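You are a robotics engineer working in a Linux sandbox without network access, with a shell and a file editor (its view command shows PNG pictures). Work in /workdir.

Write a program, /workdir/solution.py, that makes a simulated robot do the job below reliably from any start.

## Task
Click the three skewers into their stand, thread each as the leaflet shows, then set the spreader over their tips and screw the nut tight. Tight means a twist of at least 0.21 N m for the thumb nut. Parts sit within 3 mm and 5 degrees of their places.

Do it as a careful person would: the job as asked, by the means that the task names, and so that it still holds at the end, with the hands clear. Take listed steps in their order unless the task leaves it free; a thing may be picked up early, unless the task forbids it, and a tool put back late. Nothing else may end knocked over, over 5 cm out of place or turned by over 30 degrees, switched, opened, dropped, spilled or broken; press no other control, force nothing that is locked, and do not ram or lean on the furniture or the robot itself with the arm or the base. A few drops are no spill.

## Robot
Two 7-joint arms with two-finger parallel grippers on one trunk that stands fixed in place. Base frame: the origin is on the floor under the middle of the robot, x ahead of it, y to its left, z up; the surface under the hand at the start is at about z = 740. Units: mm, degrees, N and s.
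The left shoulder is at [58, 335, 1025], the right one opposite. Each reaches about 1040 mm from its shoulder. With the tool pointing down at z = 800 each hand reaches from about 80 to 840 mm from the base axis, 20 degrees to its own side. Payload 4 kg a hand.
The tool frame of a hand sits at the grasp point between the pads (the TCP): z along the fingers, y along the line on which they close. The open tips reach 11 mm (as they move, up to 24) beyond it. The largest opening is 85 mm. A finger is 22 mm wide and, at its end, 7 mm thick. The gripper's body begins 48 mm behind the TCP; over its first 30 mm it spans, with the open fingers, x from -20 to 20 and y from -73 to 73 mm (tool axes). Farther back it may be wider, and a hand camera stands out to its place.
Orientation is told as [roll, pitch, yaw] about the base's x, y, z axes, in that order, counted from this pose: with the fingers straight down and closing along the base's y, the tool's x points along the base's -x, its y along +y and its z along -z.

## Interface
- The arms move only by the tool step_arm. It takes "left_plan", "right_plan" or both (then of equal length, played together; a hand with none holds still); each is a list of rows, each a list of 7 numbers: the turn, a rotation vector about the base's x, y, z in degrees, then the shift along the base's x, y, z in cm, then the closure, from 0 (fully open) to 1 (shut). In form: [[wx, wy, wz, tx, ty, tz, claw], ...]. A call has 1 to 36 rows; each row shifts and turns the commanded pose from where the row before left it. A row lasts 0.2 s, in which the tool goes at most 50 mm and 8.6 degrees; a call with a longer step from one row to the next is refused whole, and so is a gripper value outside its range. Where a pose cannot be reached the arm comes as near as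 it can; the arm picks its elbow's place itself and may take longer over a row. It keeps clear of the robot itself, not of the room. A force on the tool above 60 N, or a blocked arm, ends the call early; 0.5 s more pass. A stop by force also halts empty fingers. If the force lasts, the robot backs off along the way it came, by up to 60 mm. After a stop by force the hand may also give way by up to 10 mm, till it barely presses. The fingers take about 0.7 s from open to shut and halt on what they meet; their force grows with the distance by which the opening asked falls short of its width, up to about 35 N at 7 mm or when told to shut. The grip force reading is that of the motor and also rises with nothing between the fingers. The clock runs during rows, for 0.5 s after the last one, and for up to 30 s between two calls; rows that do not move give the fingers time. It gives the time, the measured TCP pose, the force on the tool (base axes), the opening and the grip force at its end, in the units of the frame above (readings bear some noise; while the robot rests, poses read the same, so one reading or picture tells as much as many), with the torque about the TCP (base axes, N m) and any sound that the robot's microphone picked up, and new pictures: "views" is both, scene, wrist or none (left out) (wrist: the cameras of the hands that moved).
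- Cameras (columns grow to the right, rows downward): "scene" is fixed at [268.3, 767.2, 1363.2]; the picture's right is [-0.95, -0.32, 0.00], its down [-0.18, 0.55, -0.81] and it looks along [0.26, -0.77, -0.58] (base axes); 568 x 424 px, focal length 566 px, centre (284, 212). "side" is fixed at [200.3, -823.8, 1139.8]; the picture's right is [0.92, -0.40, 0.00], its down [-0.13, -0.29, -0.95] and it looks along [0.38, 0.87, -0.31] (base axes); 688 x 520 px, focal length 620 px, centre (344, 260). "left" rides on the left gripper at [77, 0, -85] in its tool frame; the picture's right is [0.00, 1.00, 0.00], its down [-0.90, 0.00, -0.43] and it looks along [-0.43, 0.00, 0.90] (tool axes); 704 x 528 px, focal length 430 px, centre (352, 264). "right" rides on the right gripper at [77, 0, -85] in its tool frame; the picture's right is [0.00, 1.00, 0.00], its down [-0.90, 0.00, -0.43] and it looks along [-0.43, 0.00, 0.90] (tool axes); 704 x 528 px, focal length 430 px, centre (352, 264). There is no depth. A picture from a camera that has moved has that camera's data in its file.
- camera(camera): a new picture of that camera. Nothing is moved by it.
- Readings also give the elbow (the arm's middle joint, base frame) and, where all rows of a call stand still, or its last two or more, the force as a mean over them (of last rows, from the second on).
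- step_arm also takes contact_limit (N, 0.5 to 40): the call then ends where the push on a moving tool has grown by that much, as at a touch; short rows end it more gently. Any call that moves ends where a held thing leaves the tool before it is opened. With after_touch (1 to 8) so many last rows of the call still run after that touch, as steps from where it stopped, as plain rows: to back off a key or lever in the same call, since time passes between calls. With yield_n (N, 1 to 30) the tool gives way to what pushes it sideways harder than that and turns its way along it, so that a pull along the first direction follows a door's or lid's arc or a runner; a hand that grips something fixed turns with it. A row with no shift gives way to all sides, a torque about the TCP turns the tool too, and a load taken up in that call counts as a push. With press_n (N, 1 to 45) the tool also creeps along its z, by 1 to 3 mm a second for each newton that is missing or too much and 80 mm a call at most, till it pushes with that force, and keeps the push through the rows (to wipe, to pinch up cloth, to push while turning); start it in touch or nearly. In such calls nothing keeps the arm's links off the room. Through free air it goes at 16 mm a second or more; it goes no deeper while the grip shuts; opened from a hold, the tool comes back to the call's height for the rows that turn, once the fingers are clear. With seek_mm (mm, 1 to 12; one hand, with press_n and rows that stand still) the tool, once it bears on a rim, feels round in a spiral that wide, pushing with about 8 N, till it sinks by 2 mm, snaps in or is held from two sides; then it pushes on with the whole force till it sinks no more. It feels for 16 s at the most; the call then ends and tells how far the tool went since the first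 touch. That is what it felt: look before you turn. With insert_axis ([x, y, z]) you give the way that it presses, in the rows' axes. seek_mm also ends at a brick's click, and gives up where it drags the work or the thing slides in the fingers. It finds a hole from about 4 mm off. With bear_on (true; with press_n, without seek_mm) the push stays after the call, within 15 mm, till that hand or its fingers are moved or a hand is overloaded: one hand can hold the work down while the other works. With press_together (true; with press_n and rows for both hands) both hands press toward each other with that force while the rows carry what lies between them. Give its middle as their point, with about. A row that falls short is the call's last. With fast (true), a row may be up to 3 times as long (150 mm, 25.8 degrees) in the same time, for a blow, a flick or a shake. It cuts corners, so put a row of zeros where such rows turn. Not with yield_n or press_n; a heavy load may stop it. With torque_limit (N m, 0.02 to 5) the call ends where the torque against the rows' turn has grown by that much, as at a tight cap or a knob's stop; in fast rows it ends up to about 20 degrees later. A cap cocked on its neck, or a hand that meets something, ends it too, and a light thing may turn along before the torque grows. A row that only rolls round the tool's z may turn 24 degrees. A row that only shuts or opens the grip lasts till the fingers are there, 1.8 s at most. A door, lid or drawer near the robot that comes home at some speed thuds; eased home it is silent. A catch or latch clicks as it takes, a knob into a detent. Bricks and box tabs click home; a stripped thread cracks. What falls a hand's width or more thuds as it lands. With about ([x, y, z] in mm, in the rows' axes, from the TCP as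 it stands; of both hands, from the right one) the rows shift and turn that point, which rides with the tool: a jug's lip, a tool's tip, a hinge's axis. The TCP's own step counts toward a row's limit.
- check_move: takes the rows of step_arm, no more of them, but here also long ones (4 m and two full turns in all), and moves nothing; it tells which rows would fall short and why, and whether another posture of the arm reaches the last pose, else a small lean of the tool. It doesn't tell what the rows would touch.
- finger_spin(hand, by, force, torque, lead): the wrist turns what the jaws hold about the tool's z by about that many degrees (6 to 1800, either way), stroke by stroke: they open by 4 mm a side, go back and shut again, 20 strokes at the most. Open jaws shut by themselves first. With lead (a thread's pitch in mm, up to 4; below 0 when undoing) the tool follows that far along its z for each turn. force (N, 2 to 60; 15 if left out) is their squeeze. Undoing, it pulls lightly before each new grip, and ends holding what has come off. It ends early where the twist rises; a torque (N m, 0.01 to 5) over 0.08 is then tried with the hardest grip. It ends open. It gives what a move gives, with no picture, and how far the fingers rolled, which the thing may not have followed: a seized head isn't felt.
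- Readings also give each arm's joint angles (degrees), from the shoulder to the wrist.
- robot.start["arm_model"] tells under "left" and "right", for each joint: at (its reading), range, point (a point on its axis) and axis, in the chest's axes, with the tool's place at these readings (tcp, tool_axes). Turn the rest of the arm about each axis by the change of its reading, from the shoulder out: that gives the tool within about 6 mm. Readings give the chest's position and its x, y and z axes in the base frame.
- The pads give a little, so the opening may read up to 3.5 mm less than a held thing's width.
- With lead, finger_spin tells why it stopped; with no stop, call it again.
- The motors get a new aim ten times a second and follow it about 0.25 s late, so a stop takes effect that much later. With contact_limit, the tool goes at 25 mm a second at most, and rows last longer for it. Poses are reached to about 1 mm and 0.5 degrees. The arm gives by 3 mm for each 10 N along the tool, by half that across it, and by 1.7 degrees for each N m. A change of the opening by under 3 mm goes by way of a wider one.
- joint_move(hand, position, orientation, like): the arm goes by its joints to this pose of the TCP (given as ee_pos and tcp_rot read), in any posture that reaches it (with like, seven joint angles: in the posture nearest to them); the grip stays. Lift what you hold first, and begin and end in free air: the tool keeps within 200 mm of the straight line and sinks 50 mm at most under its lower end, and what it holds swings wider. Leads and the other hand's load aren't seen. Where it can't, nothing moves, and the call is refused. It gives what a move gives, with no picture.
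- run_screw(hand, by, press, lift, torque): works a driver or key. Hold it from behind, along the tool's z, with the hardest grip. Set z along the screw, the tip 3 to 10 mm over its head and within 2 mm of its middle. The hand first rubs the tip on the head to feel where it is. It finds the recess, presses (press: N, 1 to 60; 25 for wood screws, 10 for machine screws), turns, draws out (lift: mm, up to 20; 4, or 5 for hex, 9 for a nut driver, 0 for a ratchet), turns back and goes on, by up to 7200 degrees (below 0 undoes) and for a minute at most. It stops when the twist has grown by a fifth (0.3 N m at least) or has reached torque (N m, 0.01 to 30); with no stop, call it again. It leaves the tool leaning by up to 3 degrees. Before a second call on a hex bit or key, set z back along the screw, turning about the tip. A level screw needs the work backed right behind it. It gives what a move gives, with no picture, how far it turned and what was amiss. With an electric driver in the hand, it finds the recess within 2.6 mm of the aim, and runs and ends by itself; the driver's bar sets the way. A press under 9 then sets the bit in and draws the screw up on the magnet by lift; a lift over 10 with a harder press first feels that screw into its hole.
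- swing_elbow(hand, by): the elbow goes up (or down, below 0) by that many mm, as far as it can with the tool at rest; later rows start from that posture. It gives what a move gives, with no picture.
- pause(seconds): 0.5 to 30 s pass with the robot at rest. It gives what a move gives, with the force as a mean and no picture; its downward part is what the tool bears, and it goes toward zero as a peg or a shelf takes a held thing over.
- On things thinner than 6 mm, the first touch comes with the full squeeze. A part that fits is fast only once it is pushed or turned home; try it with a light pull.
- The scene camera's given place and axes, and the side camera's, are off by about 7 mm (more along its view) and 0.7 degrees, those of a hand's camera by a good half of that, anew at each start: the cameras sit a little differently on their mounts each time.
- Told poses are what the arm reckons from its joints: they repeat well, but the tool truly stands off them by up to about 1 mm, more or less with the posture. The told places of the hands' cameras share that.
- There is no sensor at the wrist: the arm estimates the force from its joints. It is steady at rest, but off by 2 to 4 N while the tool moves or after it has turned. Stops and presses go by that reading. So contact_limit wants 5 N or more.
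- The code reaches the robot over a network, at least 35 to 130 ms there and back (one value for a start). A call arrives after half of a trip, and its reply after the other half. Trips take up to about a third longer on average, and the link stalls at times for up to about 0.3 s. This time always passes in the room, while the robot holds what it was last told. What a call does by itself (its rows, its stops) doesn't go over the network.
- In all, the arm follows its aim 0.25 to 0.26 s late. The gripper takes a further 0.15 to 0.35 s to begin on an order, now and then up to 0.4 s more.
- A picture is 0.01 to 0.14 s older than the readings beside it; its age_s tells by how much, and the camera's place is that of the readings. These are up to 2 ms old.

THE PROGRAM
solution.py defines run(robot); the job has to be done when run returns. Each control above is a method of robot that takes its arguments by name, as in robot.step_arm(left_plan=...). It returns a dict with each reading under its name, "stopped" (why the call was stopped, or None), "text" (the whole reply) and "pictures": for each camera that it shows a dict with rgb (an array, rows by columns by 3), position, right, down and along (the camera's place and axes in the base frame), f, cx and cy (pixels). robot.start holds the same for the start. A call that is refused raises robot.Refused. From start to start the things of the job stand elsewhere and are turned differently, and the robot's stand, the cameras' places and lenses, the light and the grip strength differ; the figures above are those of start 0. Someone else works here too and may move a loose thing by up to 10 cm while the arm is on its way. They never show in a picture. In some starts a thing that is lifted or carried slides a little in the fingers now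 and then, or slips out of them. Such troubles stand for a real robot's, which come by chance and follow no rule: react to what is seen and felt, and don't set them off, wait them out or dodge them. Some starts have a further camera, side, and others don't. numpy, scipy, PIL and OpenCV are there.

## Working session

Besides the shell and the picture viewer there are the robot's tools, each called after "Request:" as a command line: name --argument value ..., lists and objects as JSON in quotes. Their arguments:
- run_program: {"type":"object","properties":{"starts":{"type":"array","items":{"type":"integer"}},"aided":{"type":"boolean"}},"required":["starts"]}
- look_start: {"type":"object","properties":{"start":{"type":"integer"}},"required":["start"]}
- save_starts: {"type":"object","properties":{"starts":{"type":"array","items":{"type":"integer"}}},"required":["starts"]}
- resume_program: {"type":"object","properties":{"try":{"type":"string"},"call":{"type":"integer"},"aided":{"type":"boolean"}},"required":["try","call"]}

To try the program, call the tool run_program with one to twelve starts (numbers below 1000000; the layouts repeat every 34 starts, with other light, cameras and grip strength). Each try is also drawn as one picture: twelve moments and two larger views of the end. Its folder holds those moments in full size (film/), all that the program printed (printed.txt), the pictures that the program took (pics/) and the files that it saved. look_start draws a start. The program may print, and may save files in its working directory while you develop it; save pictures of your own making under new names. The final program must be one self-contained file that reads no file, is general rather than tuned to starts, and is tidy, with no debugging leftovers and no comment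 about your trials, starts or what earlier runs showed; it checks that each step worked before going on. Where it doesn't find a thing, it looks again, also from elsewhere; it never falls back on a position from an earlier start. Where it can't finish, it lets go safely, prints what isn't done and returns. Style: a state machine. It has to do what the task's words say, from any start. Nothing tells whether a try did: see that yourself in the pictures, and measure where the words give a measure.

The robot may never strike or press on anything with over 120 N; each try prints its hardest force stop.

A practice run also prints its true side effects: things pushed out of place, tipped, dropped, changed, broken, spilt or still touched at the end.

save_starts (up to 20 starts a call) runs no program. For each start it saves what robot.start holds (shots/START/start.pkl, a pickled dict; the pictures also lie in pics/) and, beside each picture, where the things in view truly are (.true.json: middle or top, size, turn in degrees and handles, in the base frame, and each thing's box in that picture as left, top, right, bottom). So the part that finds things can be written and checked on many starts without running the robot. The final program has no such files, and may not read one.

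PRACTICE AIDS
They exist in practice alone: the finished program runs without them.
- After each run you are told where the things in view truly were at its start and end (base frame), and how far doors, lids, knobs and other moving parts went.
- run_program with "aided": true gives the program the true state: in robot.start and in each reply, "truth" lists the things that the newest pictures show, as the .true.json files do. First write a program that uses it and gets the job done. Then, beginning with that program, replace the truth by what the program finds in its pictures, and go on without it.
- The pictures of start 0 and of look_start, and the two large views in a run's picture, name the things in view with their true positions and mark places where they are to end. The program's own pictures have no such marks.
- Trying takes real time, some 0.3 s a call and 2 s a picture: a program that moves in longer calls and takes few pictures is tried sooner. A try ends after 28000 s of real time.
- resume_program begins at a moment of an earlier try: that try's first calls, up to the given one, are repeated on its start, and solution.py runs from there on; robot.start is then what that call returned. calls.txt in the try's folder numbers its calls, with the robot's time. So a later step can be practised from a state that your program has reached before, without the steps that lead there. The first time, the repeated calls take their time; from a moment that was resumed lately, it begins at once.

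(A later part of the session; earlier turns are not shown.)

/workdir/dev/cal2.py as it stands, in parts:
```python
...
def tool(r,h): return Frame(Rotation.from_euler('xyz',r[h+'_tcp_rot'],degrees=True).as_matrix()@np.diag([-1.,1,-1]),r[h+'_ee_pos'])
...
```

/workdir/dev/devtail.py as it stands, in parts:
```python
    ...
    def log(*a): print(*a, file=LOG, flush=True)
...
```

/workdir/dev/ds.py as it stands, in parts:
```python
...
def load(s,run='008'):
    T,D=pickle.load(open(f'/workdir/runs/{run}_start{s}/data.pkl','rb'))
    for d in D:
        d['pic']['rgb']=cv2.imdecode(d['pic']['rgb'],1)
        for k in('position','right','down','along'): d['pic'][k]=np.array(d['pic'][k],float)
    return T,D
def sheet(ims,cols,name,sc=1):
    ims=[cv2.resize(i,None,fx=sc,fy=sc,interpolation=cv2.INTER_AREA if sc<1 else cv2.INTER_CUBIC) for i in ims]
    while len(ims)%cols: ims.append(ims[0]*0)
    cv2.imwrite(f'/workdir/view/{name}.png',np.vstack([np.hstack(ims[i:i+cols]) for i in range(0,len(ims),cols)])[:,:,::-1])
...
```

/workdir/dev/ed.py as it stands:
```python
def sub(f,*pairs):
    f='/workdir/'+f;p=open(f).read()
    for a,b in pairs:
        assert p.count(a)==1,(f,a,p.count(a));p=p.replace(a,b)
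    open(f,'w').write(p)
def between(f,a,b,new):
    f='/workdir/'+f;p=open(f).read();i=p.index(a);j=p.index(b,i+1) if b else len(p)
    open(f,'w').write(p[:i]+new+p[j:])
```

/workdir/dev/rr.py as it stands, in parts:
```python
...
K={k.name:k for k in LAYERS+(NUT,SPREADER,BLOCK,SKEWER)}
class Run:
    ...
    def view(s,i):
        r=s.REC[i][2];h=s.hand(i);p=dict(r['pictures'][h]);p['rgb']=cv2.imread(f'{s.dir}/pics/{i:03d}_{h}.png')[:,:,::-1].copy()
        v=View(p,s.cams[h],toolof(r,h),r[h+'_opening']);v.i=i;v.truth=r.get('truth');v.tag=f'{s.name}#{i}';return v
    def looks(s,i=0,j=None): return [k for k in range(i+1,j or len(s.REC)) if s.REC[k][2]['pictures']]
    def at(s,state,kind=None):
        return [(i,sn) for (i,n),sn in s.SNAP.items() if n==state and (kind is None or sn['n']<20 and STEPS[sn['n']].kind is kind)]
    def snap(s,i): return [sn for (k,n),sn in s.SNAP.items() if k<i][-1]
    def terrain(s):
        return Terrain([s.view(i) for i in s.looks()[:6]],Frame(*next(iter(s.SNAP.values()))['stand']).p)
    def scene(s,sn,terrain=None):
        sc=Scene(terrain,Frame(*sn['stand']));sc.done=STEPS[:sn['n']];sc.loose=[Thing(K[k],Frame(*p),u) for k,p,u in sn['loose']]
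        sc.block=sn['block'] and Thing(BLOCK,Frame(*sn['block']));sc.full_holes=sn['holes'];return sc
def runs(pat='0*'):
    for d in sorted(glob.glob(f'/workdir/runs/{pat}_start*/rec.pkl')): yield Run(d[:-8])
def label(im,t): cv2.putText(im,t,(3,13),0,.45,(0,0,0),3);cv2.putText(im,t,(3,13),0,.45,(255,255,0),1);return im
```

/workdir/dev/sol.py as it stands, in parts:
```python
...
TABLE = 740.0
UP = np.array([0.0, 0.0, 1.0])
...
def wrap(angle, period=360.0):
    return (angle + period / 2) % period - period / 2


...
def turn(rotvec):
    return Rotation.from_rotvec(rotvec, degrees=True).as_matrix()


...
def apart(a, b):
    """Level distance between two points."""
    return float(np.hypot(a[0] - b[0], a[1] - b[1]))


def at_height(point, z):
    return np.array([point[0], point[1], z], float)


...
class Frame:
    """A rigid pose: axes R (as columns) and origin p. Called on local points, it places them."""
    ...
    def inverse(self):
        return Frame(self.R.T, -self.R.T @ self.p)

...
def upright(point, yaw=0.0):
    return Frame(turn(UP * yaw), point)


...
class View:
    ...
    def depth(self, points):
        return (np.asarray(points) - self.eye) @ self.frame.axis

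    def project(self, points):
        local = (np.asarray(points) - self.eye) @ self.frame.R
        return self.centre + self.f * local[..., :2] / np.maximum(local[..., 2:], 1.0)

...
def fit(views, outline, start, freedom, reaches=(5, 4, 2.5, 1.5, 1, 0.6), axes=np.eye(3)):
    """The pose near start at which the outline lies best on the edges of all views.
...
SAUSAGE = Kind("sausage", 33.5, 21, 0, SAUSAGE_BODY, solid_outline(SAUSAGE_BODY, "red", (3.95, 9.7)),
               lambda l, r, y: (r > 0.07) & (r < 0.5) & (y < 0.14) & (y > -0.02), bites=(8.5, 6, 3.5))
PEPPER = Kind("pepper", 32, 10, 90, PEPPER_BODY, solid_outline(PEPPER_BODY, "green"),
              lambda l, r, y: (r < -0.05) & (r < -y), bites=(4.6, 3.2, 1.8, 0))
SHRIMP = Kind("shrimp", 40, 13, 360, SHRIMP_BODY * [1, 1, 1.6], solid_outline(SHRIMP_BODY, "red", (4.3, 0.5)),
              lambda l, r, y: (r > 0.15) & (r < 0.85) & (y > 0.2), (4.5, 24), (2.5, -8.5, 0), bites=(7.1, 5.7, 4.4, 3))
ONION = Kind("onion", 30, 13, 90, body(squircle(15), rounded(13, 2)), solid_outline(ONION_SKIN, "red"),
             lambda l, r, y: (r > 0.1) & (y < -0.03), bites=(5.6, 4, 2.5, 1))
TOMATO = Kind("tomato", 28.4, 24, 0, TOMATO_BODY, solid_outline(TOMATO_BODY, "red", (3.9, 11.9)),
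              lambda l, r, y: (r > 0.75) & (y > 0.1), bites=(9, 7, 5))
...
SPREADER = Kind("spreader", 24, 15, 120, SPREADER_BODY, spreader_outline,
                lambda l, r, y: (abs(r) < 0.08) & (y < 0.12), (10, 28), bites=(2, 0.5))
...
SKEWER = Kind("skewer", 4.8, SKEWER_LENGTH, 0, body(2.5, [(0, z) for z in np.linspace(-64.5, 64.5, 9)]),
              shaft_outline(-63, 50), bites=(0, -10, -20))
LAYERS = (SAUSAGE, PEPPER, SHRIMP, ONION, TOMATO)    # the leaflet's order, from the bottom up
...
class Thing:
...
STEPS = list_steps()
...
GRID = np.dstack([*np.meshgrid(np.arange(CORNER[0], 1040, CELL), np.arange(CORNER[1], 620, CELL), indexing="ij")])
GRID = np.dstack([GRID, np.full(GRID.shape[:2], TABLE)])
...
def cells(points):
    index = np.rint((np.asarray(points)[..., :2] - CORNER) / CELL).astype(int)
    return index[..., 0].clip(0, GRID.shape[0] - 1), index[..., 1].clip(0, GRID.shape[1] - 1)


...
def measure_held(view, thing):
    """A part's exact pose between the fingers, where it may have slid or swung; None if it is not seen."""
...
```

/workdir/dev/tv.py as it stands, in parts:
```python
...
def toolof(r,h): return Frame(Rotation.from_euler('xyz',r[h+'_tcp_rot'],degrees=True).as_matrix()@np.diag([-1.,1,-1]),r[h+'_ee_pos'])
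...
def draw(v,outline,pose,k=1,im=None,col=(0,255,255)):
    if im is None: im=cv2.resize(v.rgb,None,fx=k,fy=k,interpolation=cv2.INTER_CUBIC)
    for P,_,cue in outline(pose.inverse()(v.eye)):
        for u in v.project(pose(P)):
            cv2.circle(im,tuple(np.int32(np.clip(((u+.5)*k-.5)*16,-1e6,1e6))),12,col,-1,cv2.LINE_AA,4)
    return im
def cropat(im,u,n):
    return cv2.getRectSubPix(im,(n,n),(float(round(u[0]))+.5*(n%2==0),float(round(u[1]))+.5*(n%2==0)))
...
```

```bash
cd /workdir; for f in runs/009_start*/log.txt; do echo $f; grep -A5 measure_skewer $f | grep -E "measure_sk|limit|seek" | sed -E 's/ TRUE  / /; s/\{.stopped.*change.,?//; s/yaw [-0-9.]+ //g; s/op 4.8 j \[[^]]*\]//' | cut -c1-200; done
```

```text
runs/009_start170/log.txt
  measure_skewer: from [632.5  50.6 886.3] lean 0.1 -> [632.5  47.2 886.3] lean 1.1 | fits ([580.1  52.6 739.9] lean 0.0 s0.74) ([632.4  48.9 886.3] lean 1.1 s0.90)
   #92 204.5 r n15 contact_limit=8 [632.9, 51.2, 853.7] F [-0.4, -1.7, 0.2]  }
   #93 207.8 r n5 press_n=10 seek_mm=4 insert_axis=[0, 0, -1] [632.9, 50.0, 837.1] F [0.3, -2.6, 2.1]  {'stopped': 'stopped in row 5 (right hand): it sank and bears again, or i', 'the right tool went 
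  measure_skewer: from [554.8  96.8 886.8] lean 0.1 -> [553.2  97.7 886.8] lean 1.1 | fits ([581.3  50.1 739.8] lean 0.0 s0.67) ([554.4  95.9 886.8] lean 1.1 s0.61)
   #116 254.8 l n15 contact_limit=8 [553.1, 97.2, 837.3] F [-0.6, 0.3, 0.7]  ', 'heard': 'snap'}
runs/009_start171/log.txt
  measure_skewer: from [684.   47.8 886.3] lean 0.1 -> [684.   48.2 886.3] lean 0.3 | fits ([629.8  51.4 739.8] lean 0.0 s0.73) ([681.8  51.2 886.3] lean 0.3 s0.88)
   #32 85.0 r n15 contact_limit=8 [684.0, 44.1, 836.9] F [0.5, 0.1, 1.3]   'heard': 'snap'}
  measure_skewer: from [603.4  96.1 886.8] lean 0.1 -> [605.9  94.7 886.8] lean 3.5 | fits ([630.5  48.  739.8] lean 0.0 s0.76) ([606.5  91.8 886.8] lean 3.5 s0.84)
   #79 191.3 l n15 contact_limit=8 [596.2, 100.4, 836.7] F [1.8, -1.1, -1.0]  ', 'heard': 'snap'}
runs/009_start179/log.txt
  measure_skewer: from [628.2 -47.9 886.3] lean 0.3 -> [628.6 -49.4 886.3] lean 0.5 | fits ([574.6 -49.  740. ] lean 0.0 s0.50) ([627.4 -51.2 886.3] lean 0.5 s0.98)
   #32 85.8 r n15 contact_limit=8 [628.6, -50.2, 837.6] F [0.5, -1.1, 2.3]   'heard': 'snap'}
  measure_skewer: from [548.9  -1.7 887.1] lean 0.1 -> [548.1  -1.2 887.1] lean 1.9 | fits ([574.8 -48.6 739.9] lean 0.0 s0.66) ([548.5  -2.7 887.1] lean 1.9 s0.64)
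   #55 136.5 l n15 contact_limit=8 [547.6, -0.3, 838.0] F [-1.5, 2.1, 0.5]  ', 'heard': 'snap'}
  measure_skewer: from [548.4 -92.3 886.7] lean 0.2 -> [549.7 -91.6 886.7] lean 2.5 | fits ([574.3 -46.  739.8] lean 0.0 s0.68) ([548.7 -90.6 886.7] lean 2.5 s0.90)
   #78 186.0 r n15 contact_limit=8 [544.3, -94.3, 837.9] F [1.0, 0.3, -1.7]   'heard': 'snap'}
runs/009_start188/log.txt
  measure_skewer: from [633.2  47.6 886.1] lean 0.1 -> [633.2  47.2 886.1] lean 1.1 | fits ([580.6  50.9 739.8] lean 0.0 s0.67) ([632.8  49.8 886.1] lean 1.1 s0.71)
   #32 87.8 r n15 contact_limit=8 [633.3, 44.8, 837.3] F [-1.1, 0.1, 2.4]   'heard': 'snap'}
  measure_skewer: from [554.8  94.8 887.2] lean 0.4 -> [555.2  94.6 887.2] lean 0.2 | fits ([580.   47.8 739.9] lean 0.0 s0.77) ([554.4  92.4 887.2] lean 0.2 s0.80)
   #55 136.0 l n15 contact_limit=8 [552.2, 96.7, 838.1] F [-0.1, -0.9, 1.6]  ', 'heard': 'snap'}
  measure_skewer: from [554.8   4.5 887.1] lean 0.3 -> [555.8   4.2 887.1] lean 1.5 | fits ([581.1  50.8 740. ] lean 0.0 s0.55) ([556.2   5.5 887.1] lean 1.5 s0.98)
   #78 185.2 l n15 contact_limit=8 [550.0, 6.5, 836.9] F [0.7, 0.0, 1.8]  ', 'heard': 'snap'}
runs/009_start194/log.txt
  measure_skewer: from [ 682.7 -102.4  886.3] lean 0.3 -> [ 683.6 -105.6  886.3] lean 0.6 | fits ([ 630.  -101.5  739.9] lean 0.0 s0.47) ([ 682.4 -104.9  886.3] lean 0.6 s0.97)
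   #33 96.3 r n15 contact_limit=8 [683.9, -105.5, 837.0] F [2.3, -1.8, 1.5]   'heard': 'snap'}
  measure_skewer: from [603.4 -55.5 886.8] lean 0.3 -> [601.8 -55.9 886.8] lean 0.3 | fits ([ 630.7 -101.3  740. ] lean 0.0 s0.50) ([603.3 -56.7 886.8] lean 0.3 s0.98)
   #56 146.2 r n15 contact_limit=8 [599.7, -56.9, 837.6] F [0.2, 1.4, 1.4]   'heard': 'snap'}
  measure_skewer: from [ 603.8 -146.4  887.3] lean 0.0 -> [ 607.3 -144.5  887.3] lean 3.5 | fits ([629.8 -98.  739.7] lean 0.0 s0.69) ([ 607.2 -141.1  887.3] lean 3.5 s0.86)
   #79 193.1 r n15 contact_limit=8 [595.3, -150.9, 861.0] F [0.0, 0.2, -0.5]   'heard': 'snap'}
runs/009_start198/log.txt
  measure_skewer: from [588.1 -25.7 885.8] lean 0.1 -> [586.3 -32.  885.8] lean 0.2 | fits ([544.8   5.2 739.7] lean 0.0 s0.75) ([587.6 -28.3 885.8] lean 0.2 s0.92)
   #32 83.3 r n15 contact_limit=8 [589.5, -22.3, 854.0] F [0.9, -0.6, 1.2] op 4.7 j [47 51 16] }
   #33 85.8 r n5 press_n=10 seek_mm=4 insert_axis=[0, 0, -1] [589.3, -23.2, 837.3] F [0.2, 1.1, 2.4] op 4.7 j [48 49 16] {'stopped': 'stopped in row 5 (right hand): it sank and bears again, or i', 'th
  measure_skewer: from [544.2  55.1 886.3] lean 0.2 -> [546.9  54.3 886.3] lean 3.3 | fits ([546.1   7.  739.9] lean 0.0 s0.68) ([549.4  58.2 886.3] lean 3.3 s0.80)
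   #56 133.3 r n15 contact_limit=8 [537.8, 55.9, 836.3] F [2.7, -2.6, 0.3] op 4.7 j [  54   56 -100]  'heard': 'snap'}
  measure_skewer: from [497.1 -22.5 887.4] lean 0.4 -> [499.  -23.7 887.5] lean 2.9 | fits ([542.8  -0.6 739.9] lean 0.0 s0.69) ([499.2 -27.6 887.5] lean 2.9 s0.84)
   #79 182.8 l n15 contact_limit=8 [491.8, -18.5, 837.1] F [1.5, 0.3, 1.2] op 4.7 j [  0  14 -10] ', 'heard': 'snap'}
runs/009_start200/log.txt
  measure_skewer: from [683.7  -1.4 886.1] lean 0.3 -> [683.7  -3.4 886.1] lean 1.3 | fits ([629.5   1.8 739.9] lean 0.0 s0.68) ([682.   -0.3 886.1] lean 1.3 s0.77)
   #32 85.0 r n15 contact_limit=8 [683.5, -6.4, 854.0] F [-0.8, -0.7, 1.6]  }
   #33 87.8 r n5 press_n=10 seek_mm=4 insert_axis=[0, 0, -1] [683.1, -6.8, 836.7] F [-1.5, 0.0, 4.3]  {'stopped': 'stopped in row 5 (right hand): it sank and bears again, or i', 'the right tool went s
  measure_skewer: from [603.8  44.7 886.6] lean 0.3 -> [602.7  44.4 886.6] lean 0.6 | fits ([631.    2.9 739.9] lean 0.0 s0.68) ([604.2  47.9 886.6] lean 0.6 s0.89)
   #56 137.0 r n15 contact_limit=8 [600.4, 43.7, 837.1] F [1.0, 0.3, -0.2]   'heard': 'snap'}
  measure_skewer: from [603.3 -45.  887. ] lean 0.0 -> [605. -46. 887.] lean 2.4 | fits ([629.7  -2.8 739.9] lean 0.0 s0.59) ([605.2 -49.  887. ] lean 2.4 s0.86)
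   #85 201.6 l n15 contact_limit=8 [597.2, -40.8, 868.3] F [-0.9, 0.7, -0.1]   ', 'heard': 'snap'}
runs/009_start202/log.txt
  measure_skewer: from [636.7  95.3 886. ] lean 0.3 -> [631.5  98.4 886. ] lean 0.5 | fits ([584.9  92.8 739.9] lean 0.0 s0.69) ([632.3  95.3 886. ] lean 0.5 s0.64)
   #33 86.3 l n15 contact_limit=8 [640.2, 93.5, 856.5] F [-2.0, -2.2, 1.1] op 4.9 j [-49  63  41] '}
   #34 96.4 l n5 press_n=10 seek_mm=4 insert_axis=[0, 0, -1] [635.8, 97.5, 836.6] F [-4.3, -2.7, 2.0] op 4.9 j [-52  61  45] {'stopped': 'stopped in row 5 (left hand): it sank and bears again, or is',
  measure_skewer: from [558.4 140.7 887.2] lean 0.1 -> [560.3 139.6 887.2] lean 2.9 | fits ([584.6  93.  739.9] lean 0.0 s0.67) ([560.7 136.9 887.2] lean 2.9 s0.66)
   #57 142.4 l n15 contact_limit=8 [552.9, 143.9, 837.0] F [2.2, 1.0, 0.8] op 4.9 j [-71  35  76] ', 'heard': 'snap'}
  measure_skewer: from [558.6  51.2 886.6] lean 0.3 -> [559.9  50.8 886.6] lean 1.8 | fits ([584.2  93.1 740. ] lean 0.0 s0.63) ([560.4  47.5 886.6] lean 1.8 s0.84)
   #80 190.4 l n15 contact_limit=8 [553.4, 52.6, 854.3] F [-0.9, -2.2, -1.8] op 4.9 j [-59  38  32] '}
   #81 193.0 l n5 press_n=10 seek_mm=4 insert_axis=[0, 0, -1] [553.0, 52.5, 837.7] F [-1.0, -2.3, 0.1] op 4.9 j [-61  36  35] {'stopped': 'stopped in row 5 (left hand): it sank and bears again, or is'
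```

```bash
cd /workdir/dev && cat > t14.py <<'E'
from rr import *
ims=[]
for r in runs('009'):
    L=open(r.dir+'/log.txt').read().split('\n')
    for n,l in enumerate(L):
        if 'measure_skewer' in l and len(ims)<20:
            i=int(L[n-1].split()[0][1:]);v=r.view(i);sn=r.snap(i);sc=r.scene(sn);tool=toolof(r.REC[i][2],sn['side']);p=tool@Frame(*sn['hold']).inverse()
            ims.append(label(cropat(v.rgb,v.project(p.p-UP*60),300),v.tag))
sheet(ims,5,'a',1)
E
python t14.py
```

```text
[ WARN:0@0.226] global loadsave.cpp:275 findDecoder imread_('/workdir/runs/009_start170/pics/089_left.png'): can't open/read file: check file path/integrity
Traceback (most recent call last):
  File "/workdir/dev/t14.py", line 7, in <module>
    i=int(L[n-1].split()[0][1:]);v=r.view(i);sn=r.snap(i);sc=r.scene(sn);tool=toolof(r.REC[i][2],sn['side']);p=tool@Frame(*sn['hold']).inverse()
                                   ~~~~~~^^^
  File "/workdir/dev/rr.py", line 11, in view
    r=s.REC[i][2];h=s.hand(i);p=dict(r['pictures'][h]);p['rgb']=cv2.imread(f'{s.dir}/pics/{i:03d}_{h}.png')[:,:,::-1].copy()
                                                                ~~~~~~~~~~~~~~~~~~~~~~~~~~~~~~~~~~~~~~~~~~~^^^^^^^^^^
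TypeError: 'NoneType' object is not subscriptable
```

View /workdir/view/a.png

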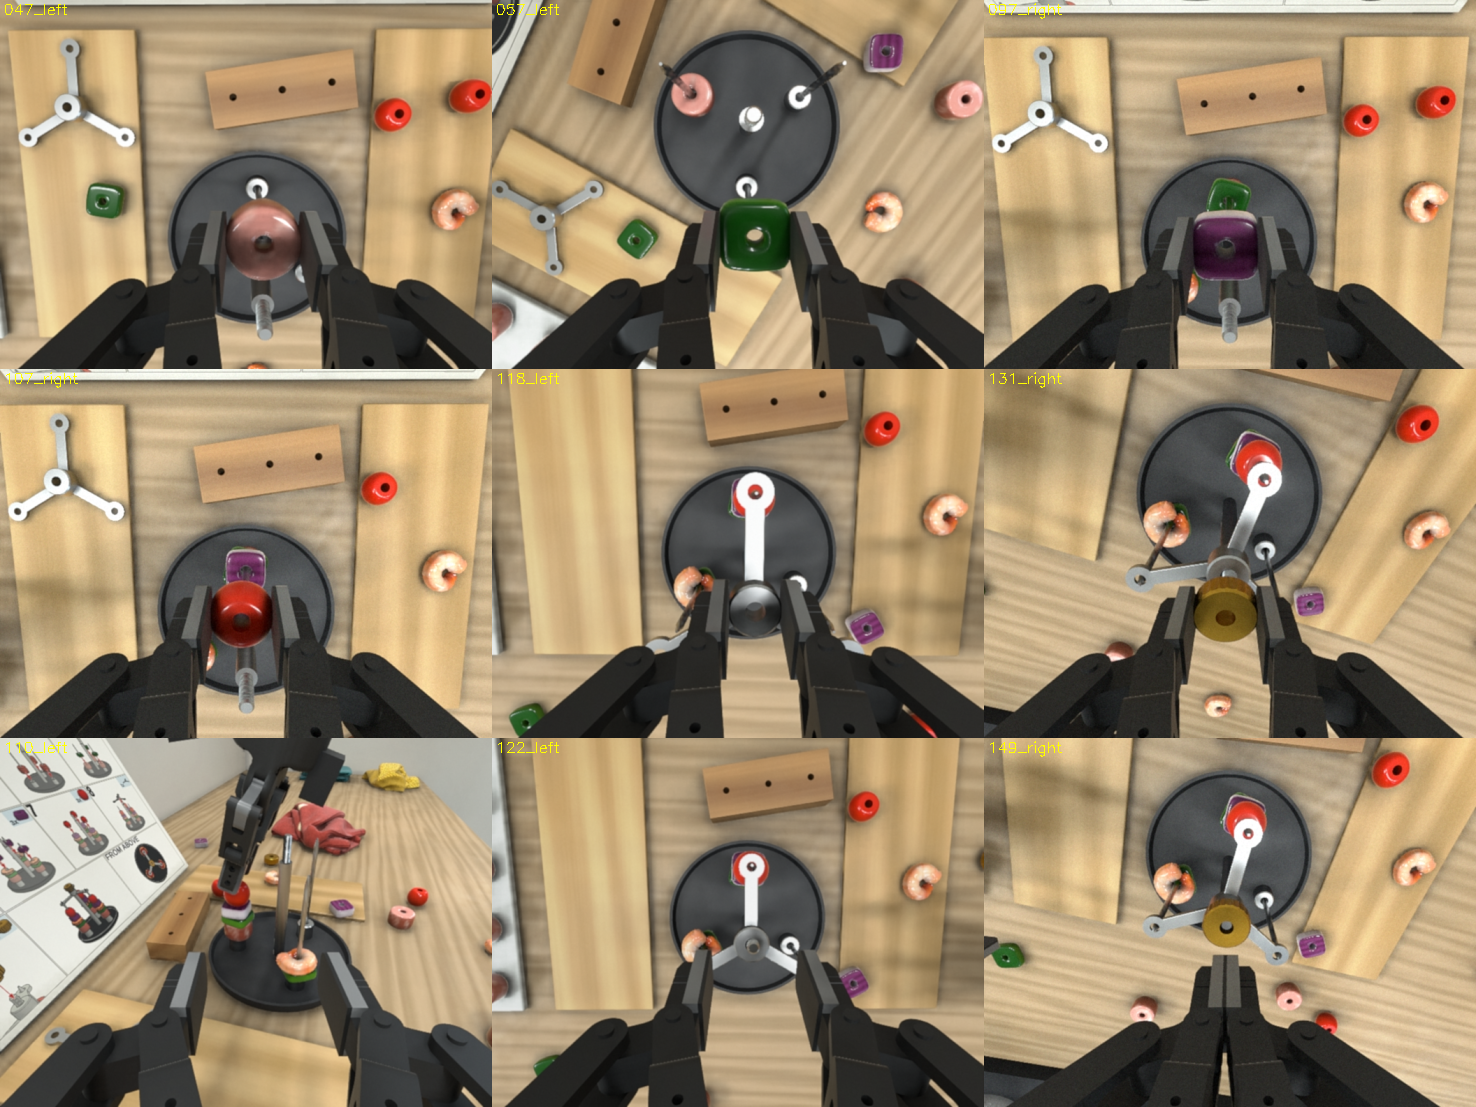

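```bash
cd /workdir; ls runs/009_start188/pics | grep png | tr '\n' ' '; grep views= runs/009_start188/log.txt | awk '{print $1}' | tr '\n' ' '; ls -la runs/009_start188 runs/009_start188/film | head -40; df -h /workdir | tail -1; du -sh runs
```

```text
000_left.png 000_right.png 000_scene.png 000_side.png 005_left.png 007_left.png 010_left.png 014_right.png 016_right.png 019_right.png 022_right.png 024_right.png 034_right.png 039_left.png 047_right.png 049_left.png 053_left.png 055_left.png 064_left.png 070_right.png 077_left.png 078_right.png 082_left.png 084_left.png 093_left.png 098_right.png 105_left.png 106_right.png 110_left.png 112_left.png 120_left.png 127_left.png 129_left.png 131_left.png 139_left.png 146_left.png 149_left.png 151_left.png 159_left.png 165_left.png 168_left.png 170_left.png 178_left.png 184_left.png 186_left.png 189_left.png 196_left.png 203_left.png 206_right.png 208_right.png 216_right.png 222_right.png 226_left.png 228_left.png 236_left.png 242_left.png 244_left.png 246_left.png 254_left.png 260_left.png 264_right.png 266_right.png 273_right.png 280_right.png 282_right.png 284_right.png 292_right.png 298_right.png 300_right.png 302_right.png 310_right.png 316_right.png 318_right.png 320_right.png 328_right.png 334_right.png 336_right.png 338_right.png 346_right.png 352_right.png 354_right.png 356_right.png 364_right.png 370_right.png 372_right.png 374_right.png 376_right.png 379_right.png 381_right.png 383_right.png 390_right.png 396_right.png 400_left.png 402_left.png 409_left.png 415_left.png 419_right.png 421_right.png 428_right.png 440_right.png #3 #5 #7 #10 #12 #14 #16 #18 #25 #29 #35 #36 #39 #41 #48 #52 #58 #59 #62 #64 #71 #75 #81 #82 #85 #87 #94 #100 #102 #104 #111 #117 #119 #121 #128 #134 #136 #138 #145 #151 #153 #155 #162 #168 #171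 #173 #180 #186 #189 #191 #198 #204 #206 #208 #215 #221 #224 #226 #233 #239 #241 #243 #250 #256 #258 #260 #267 #273 #275 #277 #284 #290 #292 #294 #301 #307 #309 #311 #318 #324 #326 #328 #330 #332 #334 #336 #343 #349 #352 #354 #361 #367 #370 #372 #379 #388 runs/009_start188:
total 3556
drwxr-xr-x  4 agent agent    4096 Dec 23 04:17 .
drwxr-xr-x 31 agent agent    4096 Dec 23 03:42 ..
-rw-r--r--  1 agent agent    8035 Jan  1  1970 calls.txt
drwxr-xr-x  2 agent agent    4096 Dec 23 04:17 film
-rw-r--r--  1 agent agent 1519899 Jan  1  1970 film.png
-rw-r--r--  1 agent agent   64091 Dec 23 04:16 log.txt
drwxr-xr-x  2 agent agent   12288 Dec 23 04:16 pics
-rw-r--r--  1 agent agent      67 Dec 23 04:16 printed.txt
-rw-r--r--  1 agent agent 1939279 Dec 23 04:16 rec.pkl
-rw-r--r--  1 agent agent   68487 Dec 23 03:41 solution.py

runs/009_start188/film:
total 3152
drwxr-xr-x 2 agent agent   4096 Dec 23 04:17 .
drwxr-xr-x 4 agent agent   4096 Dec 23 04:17 ..
-rw-r--r-- 1 agent agent 313689 Jan  1  1970 00_0s.png
-rw-r--r-- 1 agent agent 266225 Jan  1  1970 01_52s.png
-rw-r--r-- 1 agent agent 268619 Jan  1  1970 02_77s.png
-rw-r--r-- 1 agent agent 246595 Jan  1  1970 03_112s.png
-rw-r--r-- 1 agent agent 250129 Jan  1  1970 04_166s.png
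-rw-r--r-- 1 agent agent 250428 Jan  1  1970 05_209s.png
-rw-r--r-- 1 agent agent 248735 Jan  1  1970 06_294s.png
-rw-r--r-- 1 agent agent 279469 Jan  1  1970 07_367s.png
-rw-r--r-- 1 agent agent 268254 Jan  1  1970 08_508s.png
-rw-r--r-- 1 agent agent 257239 Jan  1  1970 09_694s.png
-rw-r--r-- 1 agent agent 260955 Jan  1  1970 10_818s.png
-rw-r--r-- 1 agent agent 283316 Jan  1  1970 11_961s.png
/dev/vda        252G  2.7G   79G   4% /
984M	runs
```

```bash
cd /workdir/dev && python - <<'E'
from ed import *
sub('dev/rr.py',("cv2.imread(f'{s.dir}/pics/{i:03d}_{h}.png')","cv2.imread(s.files[i])"),
("        s.cams=","        s.files=dict(zip(s.looks(),sorted([f for f in glob.glob(s.dir+'/pics/*.png') if '/000_' not in f],key=lambda f:int(f.split('/')[-1].split('_')[0]))))\n        s.cams="))
E
python t14.py
```

```text
(no output)
```

View /workdir/view/a.png

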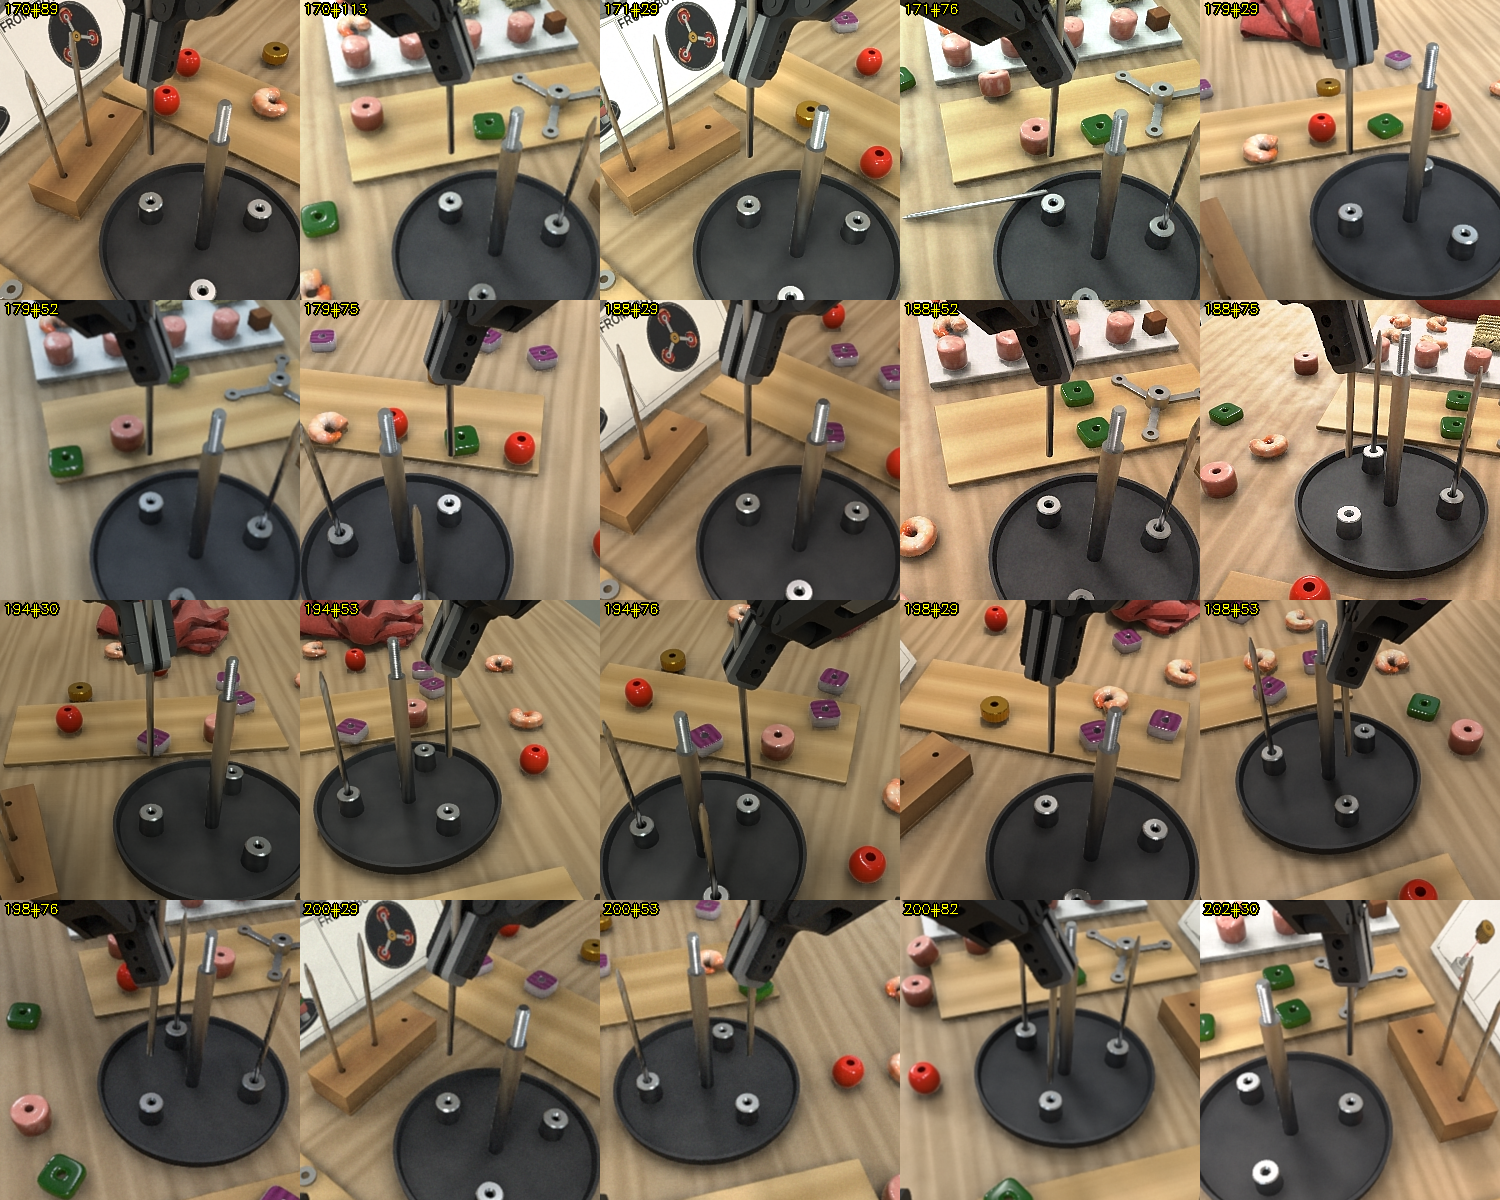

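```bash
cd /workdir/dev && cat > t15.py <<'E'
from rr import *
S=collections.defaultdict(list);ims=[]
for r in runs('009'):
    for i,sn in r.at('align'):
        k=STEPS[sn['n']].kind
        if k not in LAYERS or not any(a==i-1 and n=='carry' for a,n in r.SNAP) or 'n3' and len(r.REC[i-1][1][sn['side']+'_plan'])!=3 or len(r.REC[i-2][1][sn['side']+'_plan'])!=1: continue
        v=r.view(i+1);p=v.tool@Frame(*sn['hold']).inverse();t=min(v.truth,key=lambda t:np.linalg.norm(t['centre']-p.p))
        q=measure_held(v,Thing(k,p));hd=turn(UP*v.tool.yaw)
        e=np.r_[(t['centre']-p.p)@hd,t['tilt'],(t['centre']-q.p)@hd,q.lean];S[k.name].append(e)
        if abs(e[2])>1.6 or e[3]>2 or q.lean>2 or k is SHRIMP: print(v.tag,k.name,e.round(1),v.opening,'yaw true/pred/meas',t['yaw'],round(p.yaw),round(q.yaw),'tool',round(v.tool.yaw))
        if k is SHRIMP: ims.append(label(cropat(draw(v,k.outline,q,2),2*v.project(p.p),370),v.tag))
for k,e in S.items(): print(k,len(e),np.median(e,0),np.std(e,0))
sheet(ims[:16],4,'a')
E
python t15.py
```

```text
179#164 pepper [ 2.3  0.1 -3.5 12.  -1.4  0.1 -3.6  0.4] 32.0 yaw true/pred/meas -61.0 29 30 tool -61
179#181 pepper [ 0.9 -0.5  0.5  3.   0.1 -0.6  0.5  0.3] 32.0 yaw true/pred/meas 58.0 -31 -31 tool -121
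179#199 shrimp [ 2.7 -0.3 -1.3  0.   1.7 -0.8 -1.3  0.1] 40.0 yaw true/pred/meas -86.0 -91 -107 tool -1
179#217 shrimp [-3.8  0.4 -1.1  0.  -3.3  0.6 -1.1  0.2] 39.3 yaw true/pred/meas 24.0 30 33 tool -60
179#235 shrimp [-3.5  0.4 -0.5  0.  -3.5  0.3 -0.5  0.1] 39.3 yaw true/pred/meas 141.0 149 167 tool 59
179#398 tomato [-0.7 -0.4  1.5  1.  -0.7 -0.4 -0.1  2. ] 27.9 yaw true/pred/meas 63.0 -27 -24 tool 33
179#415 tomato [-0.2 -0.   0.3  0.  -1.  -0.1 -1.2  3. ] 28.3 yaw true/pred/meas -88.0 29 25 tool 89
188#145 pepper [-0.1 -0.4  0.1  0.  -0.8 -0.6  0.7 17.9] 31.9 yaw true/pred/meas -90.0 0 1 tool 0
188#162 pepper [ 0.2 -0.3  0.4  0.   0.1 -0.5 -0.5  2.7] 31.9 yaw true/pred/meas -150.0 30 31 tool -60
188#198 shrimp [ 3.3 -0.1 -1.6  0.   2.8 -0.8 -1.6  0.1] 40.1 yaw true/pred/meas -89.0 -91 -111 tool -1
188#215 shrimp [ 2.6 -0.5 -1.2  0.   3.1 -1.2  2.1  4.1] 40.1 yaw true/pred/meas -89.0 -91 -96 tool -1
188#233 shrimp [ 2.7  0.1 -1.   1.   2.8 -0.1  1.4  5. ] 40.1 yaw true/pred/meas -86.0 -90 -87 tool 0
188#343 tomato [  1.1   0.1   0.4 157.    0.6   0.3  -1.4  23.1] 27.9 yaw true/pred/meas 55.0 91 89 tool 91
194#95 sausage [ 1.4  0.7  3.7 11.   0.5  0.8  1.2 11.4] 33.3 yaw true/pred/meas 45.0 15 13 tool 15
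194#201 shrimp [ 3.2  0.3 -0.9  1.   0.3 -1.1 -0.4 54.6] 40.0 yaw true/pred/meas -88.0 -91 -94 tool -1
198#95 sausage [ 1.9  0.7  3.3 10.   0.6  0.7  0.6  9.2] 33.3 yaw true/pred/meas -61.0 -31 -34 tool -31
198#112 sausage [ 2.6 -0.3  2.8  8.   1.1 -0.   0.7  7.2] 33.3 yaw true/pred/meas -64.0 -16 -6 tool -31
198#146 pepper [-0.  -0.3 -0.4  1.  -1.2 -0.6 -4.4  4.5] 32.0 yaw true/pred/meas -121.0 59 60 tool -31
198#198 shrimp [ 3.9  0.7 -1.5  1.   2.9  0.4 -1.5  0.4] 39.5 yaw true/pred/meas -112.0 -121 -133 tool -31
198#215 shrimp [-2.7 -0.2 -1.6  0.  -3.5  0.9 -1.6  0.3] 39.3 yaw true/pred/meas 137.0 148 146 tool 58
198#232 shrimp [-2.5  0.1 -1.3  0.  -2.5  0.  -1.3  0.2] 39.5 yaw true/pred/meas 113.0 119 139 tool 29
200#101 sausage [1.4 0.1 2.  7.  0.8 0.5 1.6 6.4] 34.0 yaw true/pred/meas -86.0 30 32 tool 0
200#118 sausage [0.7 0.4 2.  2.  1.5 0.6 2.  0.4] 33.6 yaw true/pred/meas -63.0 135 134 tool -90
200#135 sausage [-1.   0.2  1.7  2.   0.9 -0.   1.7  0.3] 33.2 yaw true/pred/meas -78.0 75 75 tool 0
200#169 pepper [ 0.3  0.3  0.3  1.  -0.5  0.   0.4 15.8] 31.9 yaw true/pred/meas -152.0 -63 -62 tool -63
200#204 shrimp [ 3.5  0.3 -1.8  0.   2.9 -0.1 -1.5  6.3] 39.9 yaw true/pred/meas -89.0 -90 -89 tool 0
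200#238 shrimp [-4.1  0.1 -1.   1.  -3.5  0.9 -1.   0.2] 38.9 yaw true/pred/meas 21.0 31 31 tool -59
200#255 shrimp [-3.1 -0.3 -0.9  0.  -3.8  0.3 -0.9  0.2] 39.3 yaw true/pred/meas 142.0 150 150 tool 60
200#289 onion [ 0.5 -0.6  1.1  3.   1.1 -0.7  1.1  0.2] 30.0 yaw true/pred/meas -150.0 -150 -146 tool 121
202#131 sausage [ 0.6 -0.3  2.3  3.   1.2 -0.5  2.3  0.1] 33.7 yaw true/pred/meas 65.0 45 46 tool 15
202#165 pepper [ 0.8  0.   0.5  0.  -0.3  0.   0.5 15.7] 32.0 yaw true/pred/meas -150.0 -59 -59 tool -59
202#182 pepper [ 0.1 -0.5  0.6  1.  -0.3 -0.6 -0.2  3.4] 32.0 yaw true/pred/meas -120.0 61 61 tool 61
202#199 shrimp [ 3.5 -0.9 -0.7  0.   3.  -1.3 -0.7  0.4] 40.0 yaw true/pred/meas -90.0 -89 -90 tool 1
202#241 shrimp [-3.9  0.2 -2.9  0.  -2.7  1.   6.3 28.9] 39.6 yaw true/pred/meas 85.0 91 97 tool 1
202#260 shrimp [-2.3  0.5 -2.6  0.  -1.2  1.2  2.8  7.6] 39.2 yaw true/pred/meas 144.0 150 151 tool 60
sausage 18 [ 0.89  0.01  0.23  0.5   0.59 -0.03  0.32  0.3 ] [0.88 0.36 1.39 3.66 0.58 0.39 1.07 3.55]
pepper 18 [ 0.51  0.05  0.31  0.   -0.38 -0.01 -0.58  0.41] [0.74 0.38 0.97 2.75 0.71 0.41 1.39 5.91]
shrimp 16 [ 0.18  0.09 -1.25  0.   -0.48  0.16 -0.95  0.33] [ 3.25  0.4   0.62  0.43  2.85  0.8   2.1  14.18]
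onion 18 [ 0.59 -0.19  0.34  0.    0.83 -0.08  0.34  0.2 ] [0.57 0.37 0.49 0.83 0.39 0.46 0.49 0.11]
tomato 15 [ 0.4   0.05  0.66  0.   -0.1   0.06  0.24  0.27] [ 0.7   0.32  0.61 39.04  0.75  0.35  1.18  5.65]
```

View /workdir/view/a.png

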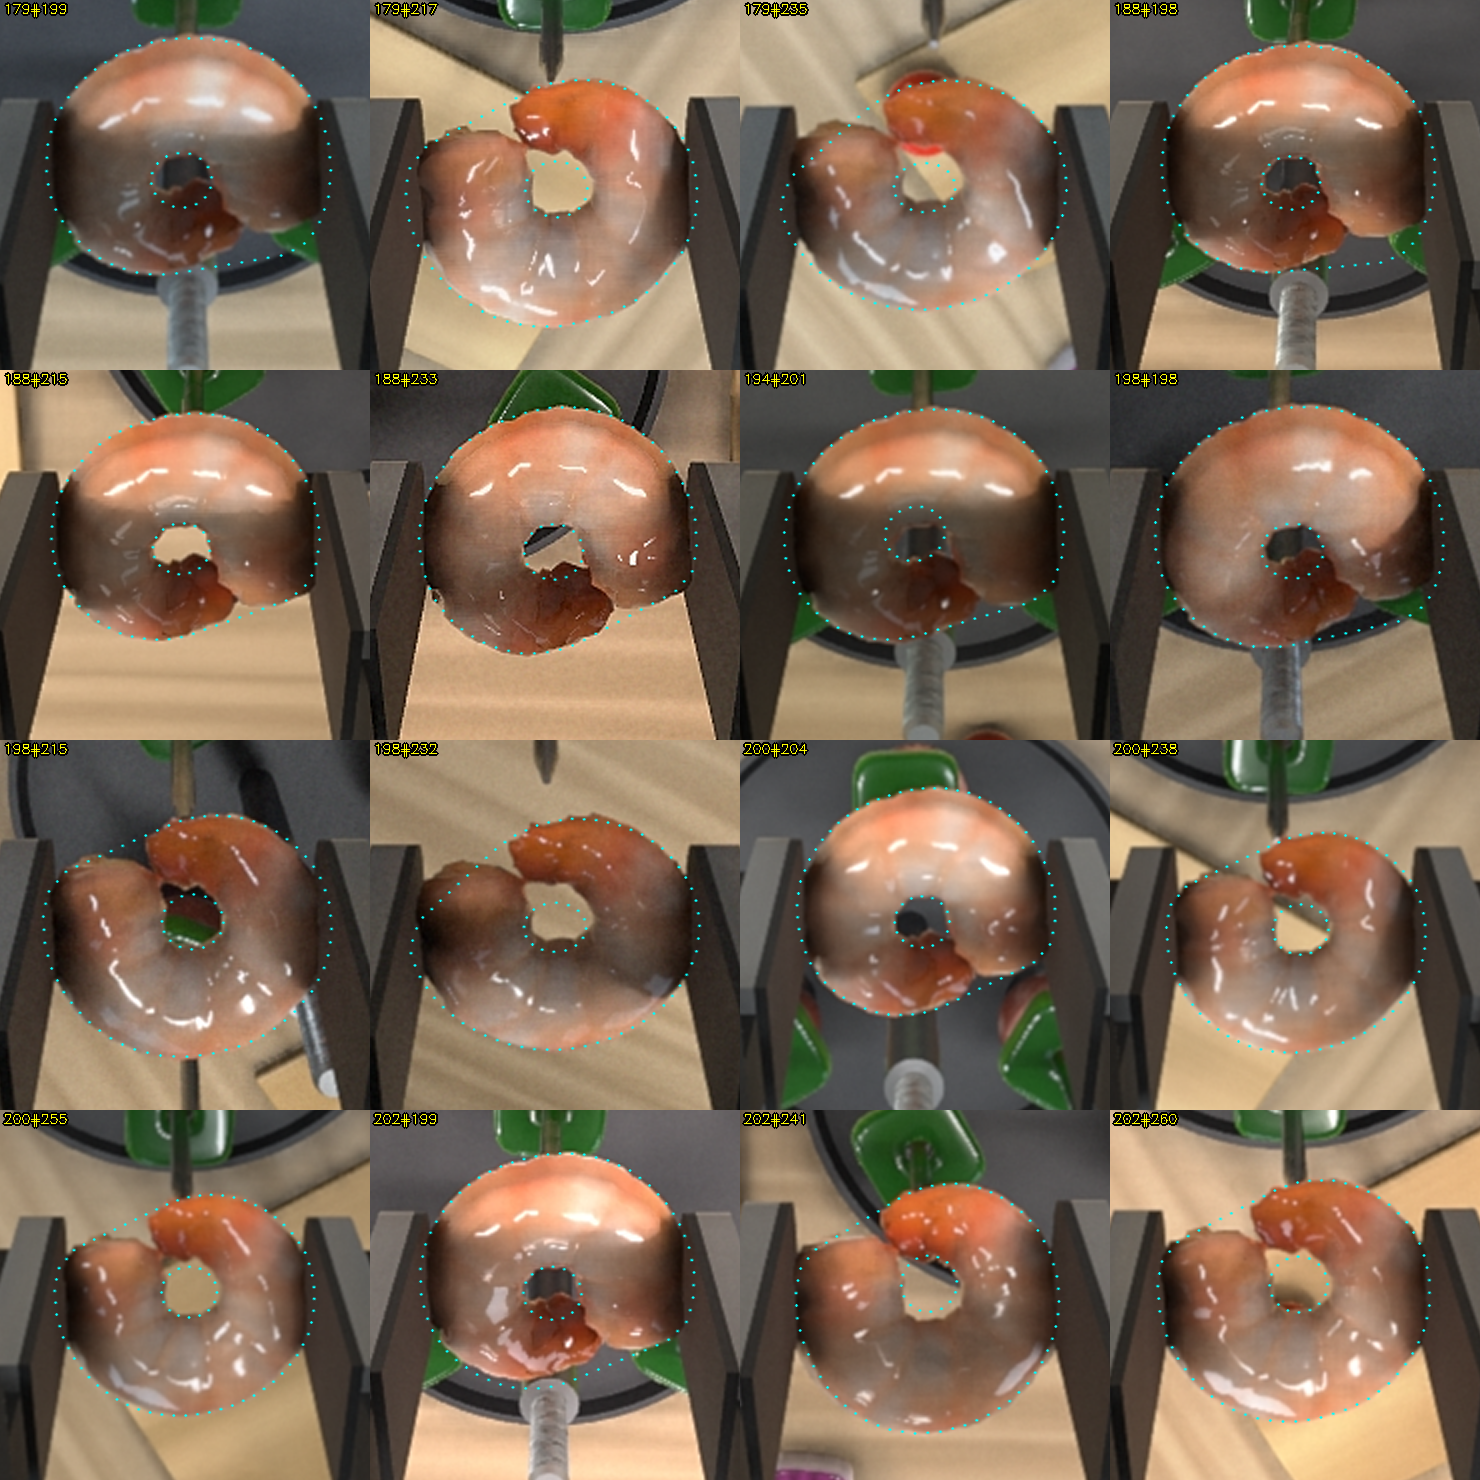

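```bash
cd /workdir/dev && cat > dset.py <<'E'
from rr import *
def small(v,p,rad=42):
    "crop a view round p to save memory"
    u=v.project(p);n=int(rad*v.f/v.depth(p));x0,y0=np.maximum(np.int32(u)-n,0);x1,y1=np.int32(u)+n
    w=copy.copy(v);w.rgb,w.layers,w.free=[a[y0:y1,x0:x1].copy() for a in(v.rgb,v.layers,v.free)];w.centre=v.centre-[x0,y0];w.truth=None;return w
def collect(pat):
    out=[]
    for r in runs(pat):
        ter=r.terrain();keys=list(r.SNAP)
        for n,(i,name) in enumerate(keys):
            sn=r.SNAP[i,name]
            if name!='take' or STEPS[sn['n']].kind is SKEWER: continue
            k=STEPS[sn['n']].kind;lo=r.view(i);hi=r.view(r.looks(0,i)[-1]);tip=lo.tool([0,0,20])
            p=min((Frame(*p) for kk,p,u in sn['loose'] if kk==k.name),key=lambda p:apart(p.p,tip))
            t0=min((Thing(k,Frame(*q),u) for kk,q,u in r.SNAP[keys[n-1]]['loose'] if kk==k.name),key=lambda t:apart(t.pose.p,p.p))
            near=lambda v,p:min([t for t in v.truth or [] if np.linalg.norm(t['centre']-p)<12],key=lambda t:np.linalg.norm(t['centre']-p),default=None)
            c=cells(p.p);w=(slice(c[0]-40,c[0]+40),slice(c[1]-40,c[1]+40))
            d=dict(tag=lo.tag,kind=k.name,pose=p,pose0=t0.pose,s0=t0.support,true=near(lo,p.p),hi=small(hi,p.p,80 if k is SPREADER else 42),lo=small(lo,p.p,80 if k is SPREADER else 42),ter=(w,ter.ground[w].copy(),ter.heights[w].copy()))
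            if [x[1] for x in keys[n+1:n+3]]==['carry','align']:
                j=keys[n+2][0]+1;v=r.view(j);q=v.tool@Frame(*r.SNAP[keys[n+2]]['hold']).inverse()
                d.update(held=small(v,q.p,80 if k is SPREADER else 42),hpose=q,htrue=near(v,q.p),grip=toolof(r.REC[keys[n+1][0]-1][2],sn['side']))
            out.append(d)
    pickle.dump(out,open(f'cache/ds{pat}.pkl','wb'));return out
def dset(*pats): return [d for p in pats for d in pickle.load(open(f'/workdir/dev/cache/ds{p}.pkl','rb'))]
class Ter:
    def __init__(s,d):
        s.ground,s.heights=np.zeros((2,*GRID.shape[:2]),np.float32);w,s.ground[d['ter'][0]],s.heights[d['ter'][0]]=d['ter']
def known(d):
    "true flat pose on the table and in the hand, or None"
    k=K[d['kind']];t=d['true']
    if k in LAYERS and (not t or t['tilt']): return None,None
    z=(t['foot_top_z'][0] if t else TABLE+d['ter'][1][40,40])+k.height/2
    yaw=d['pose'].yaw if not(t and k.period) else d['pose'].yaw+wrap(t['yaw']-d['pose'].yaw,k.period)
    p=fit([d['lo']],k.outline,upright(at_height(d['pose'].p,z),yaw),[3,3,.01,.01,.01,.01 if t else 3]).pose;q=None
    if 'held' in d:
        g=d['grip'].inverse()@p;g.p[1]=0;q=d['held'].tool@g;h=d['htrue']
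        if h and k.period: q=Frame(turn(UP*wrap(h['yaw']-q.yaw,k.period))@q.R,q.p)
        if h and (abs(h['tilt']-q.lean)>1.6 or abs(h['centre'][2]-q.p[2])>1.8): q=None
    return p,q
if __name__=='__main__': print(len(collect(sys.argv[1])))
E
python dset.py 009; cat > t16.py <<'E'
from dset import *
D=dset('009');ims=[]
for k in(SAUSAGE,PEPPER,ONION,TOMATO):
    E=[d for d in D if d['kind']==k.name and known(d)[1]][::7][:2]
    for d in E:
        p,q=known(d)
        for v,x in((d['hi'],p),(d['lo'],p),(d['held'],q)):
            x=fit([v],k.outline,x,[2,2,.01,.01,.01,.01]).pose;s=round(5.2*v.depth(x.p)/v.f,1)
            ims.append(label(cropat(draw(v,k.outline,x,s),s*v.project(x.p),250),v.tag))
sheet(ims,6,'a')
E
python t16.py
```

```text
97
```

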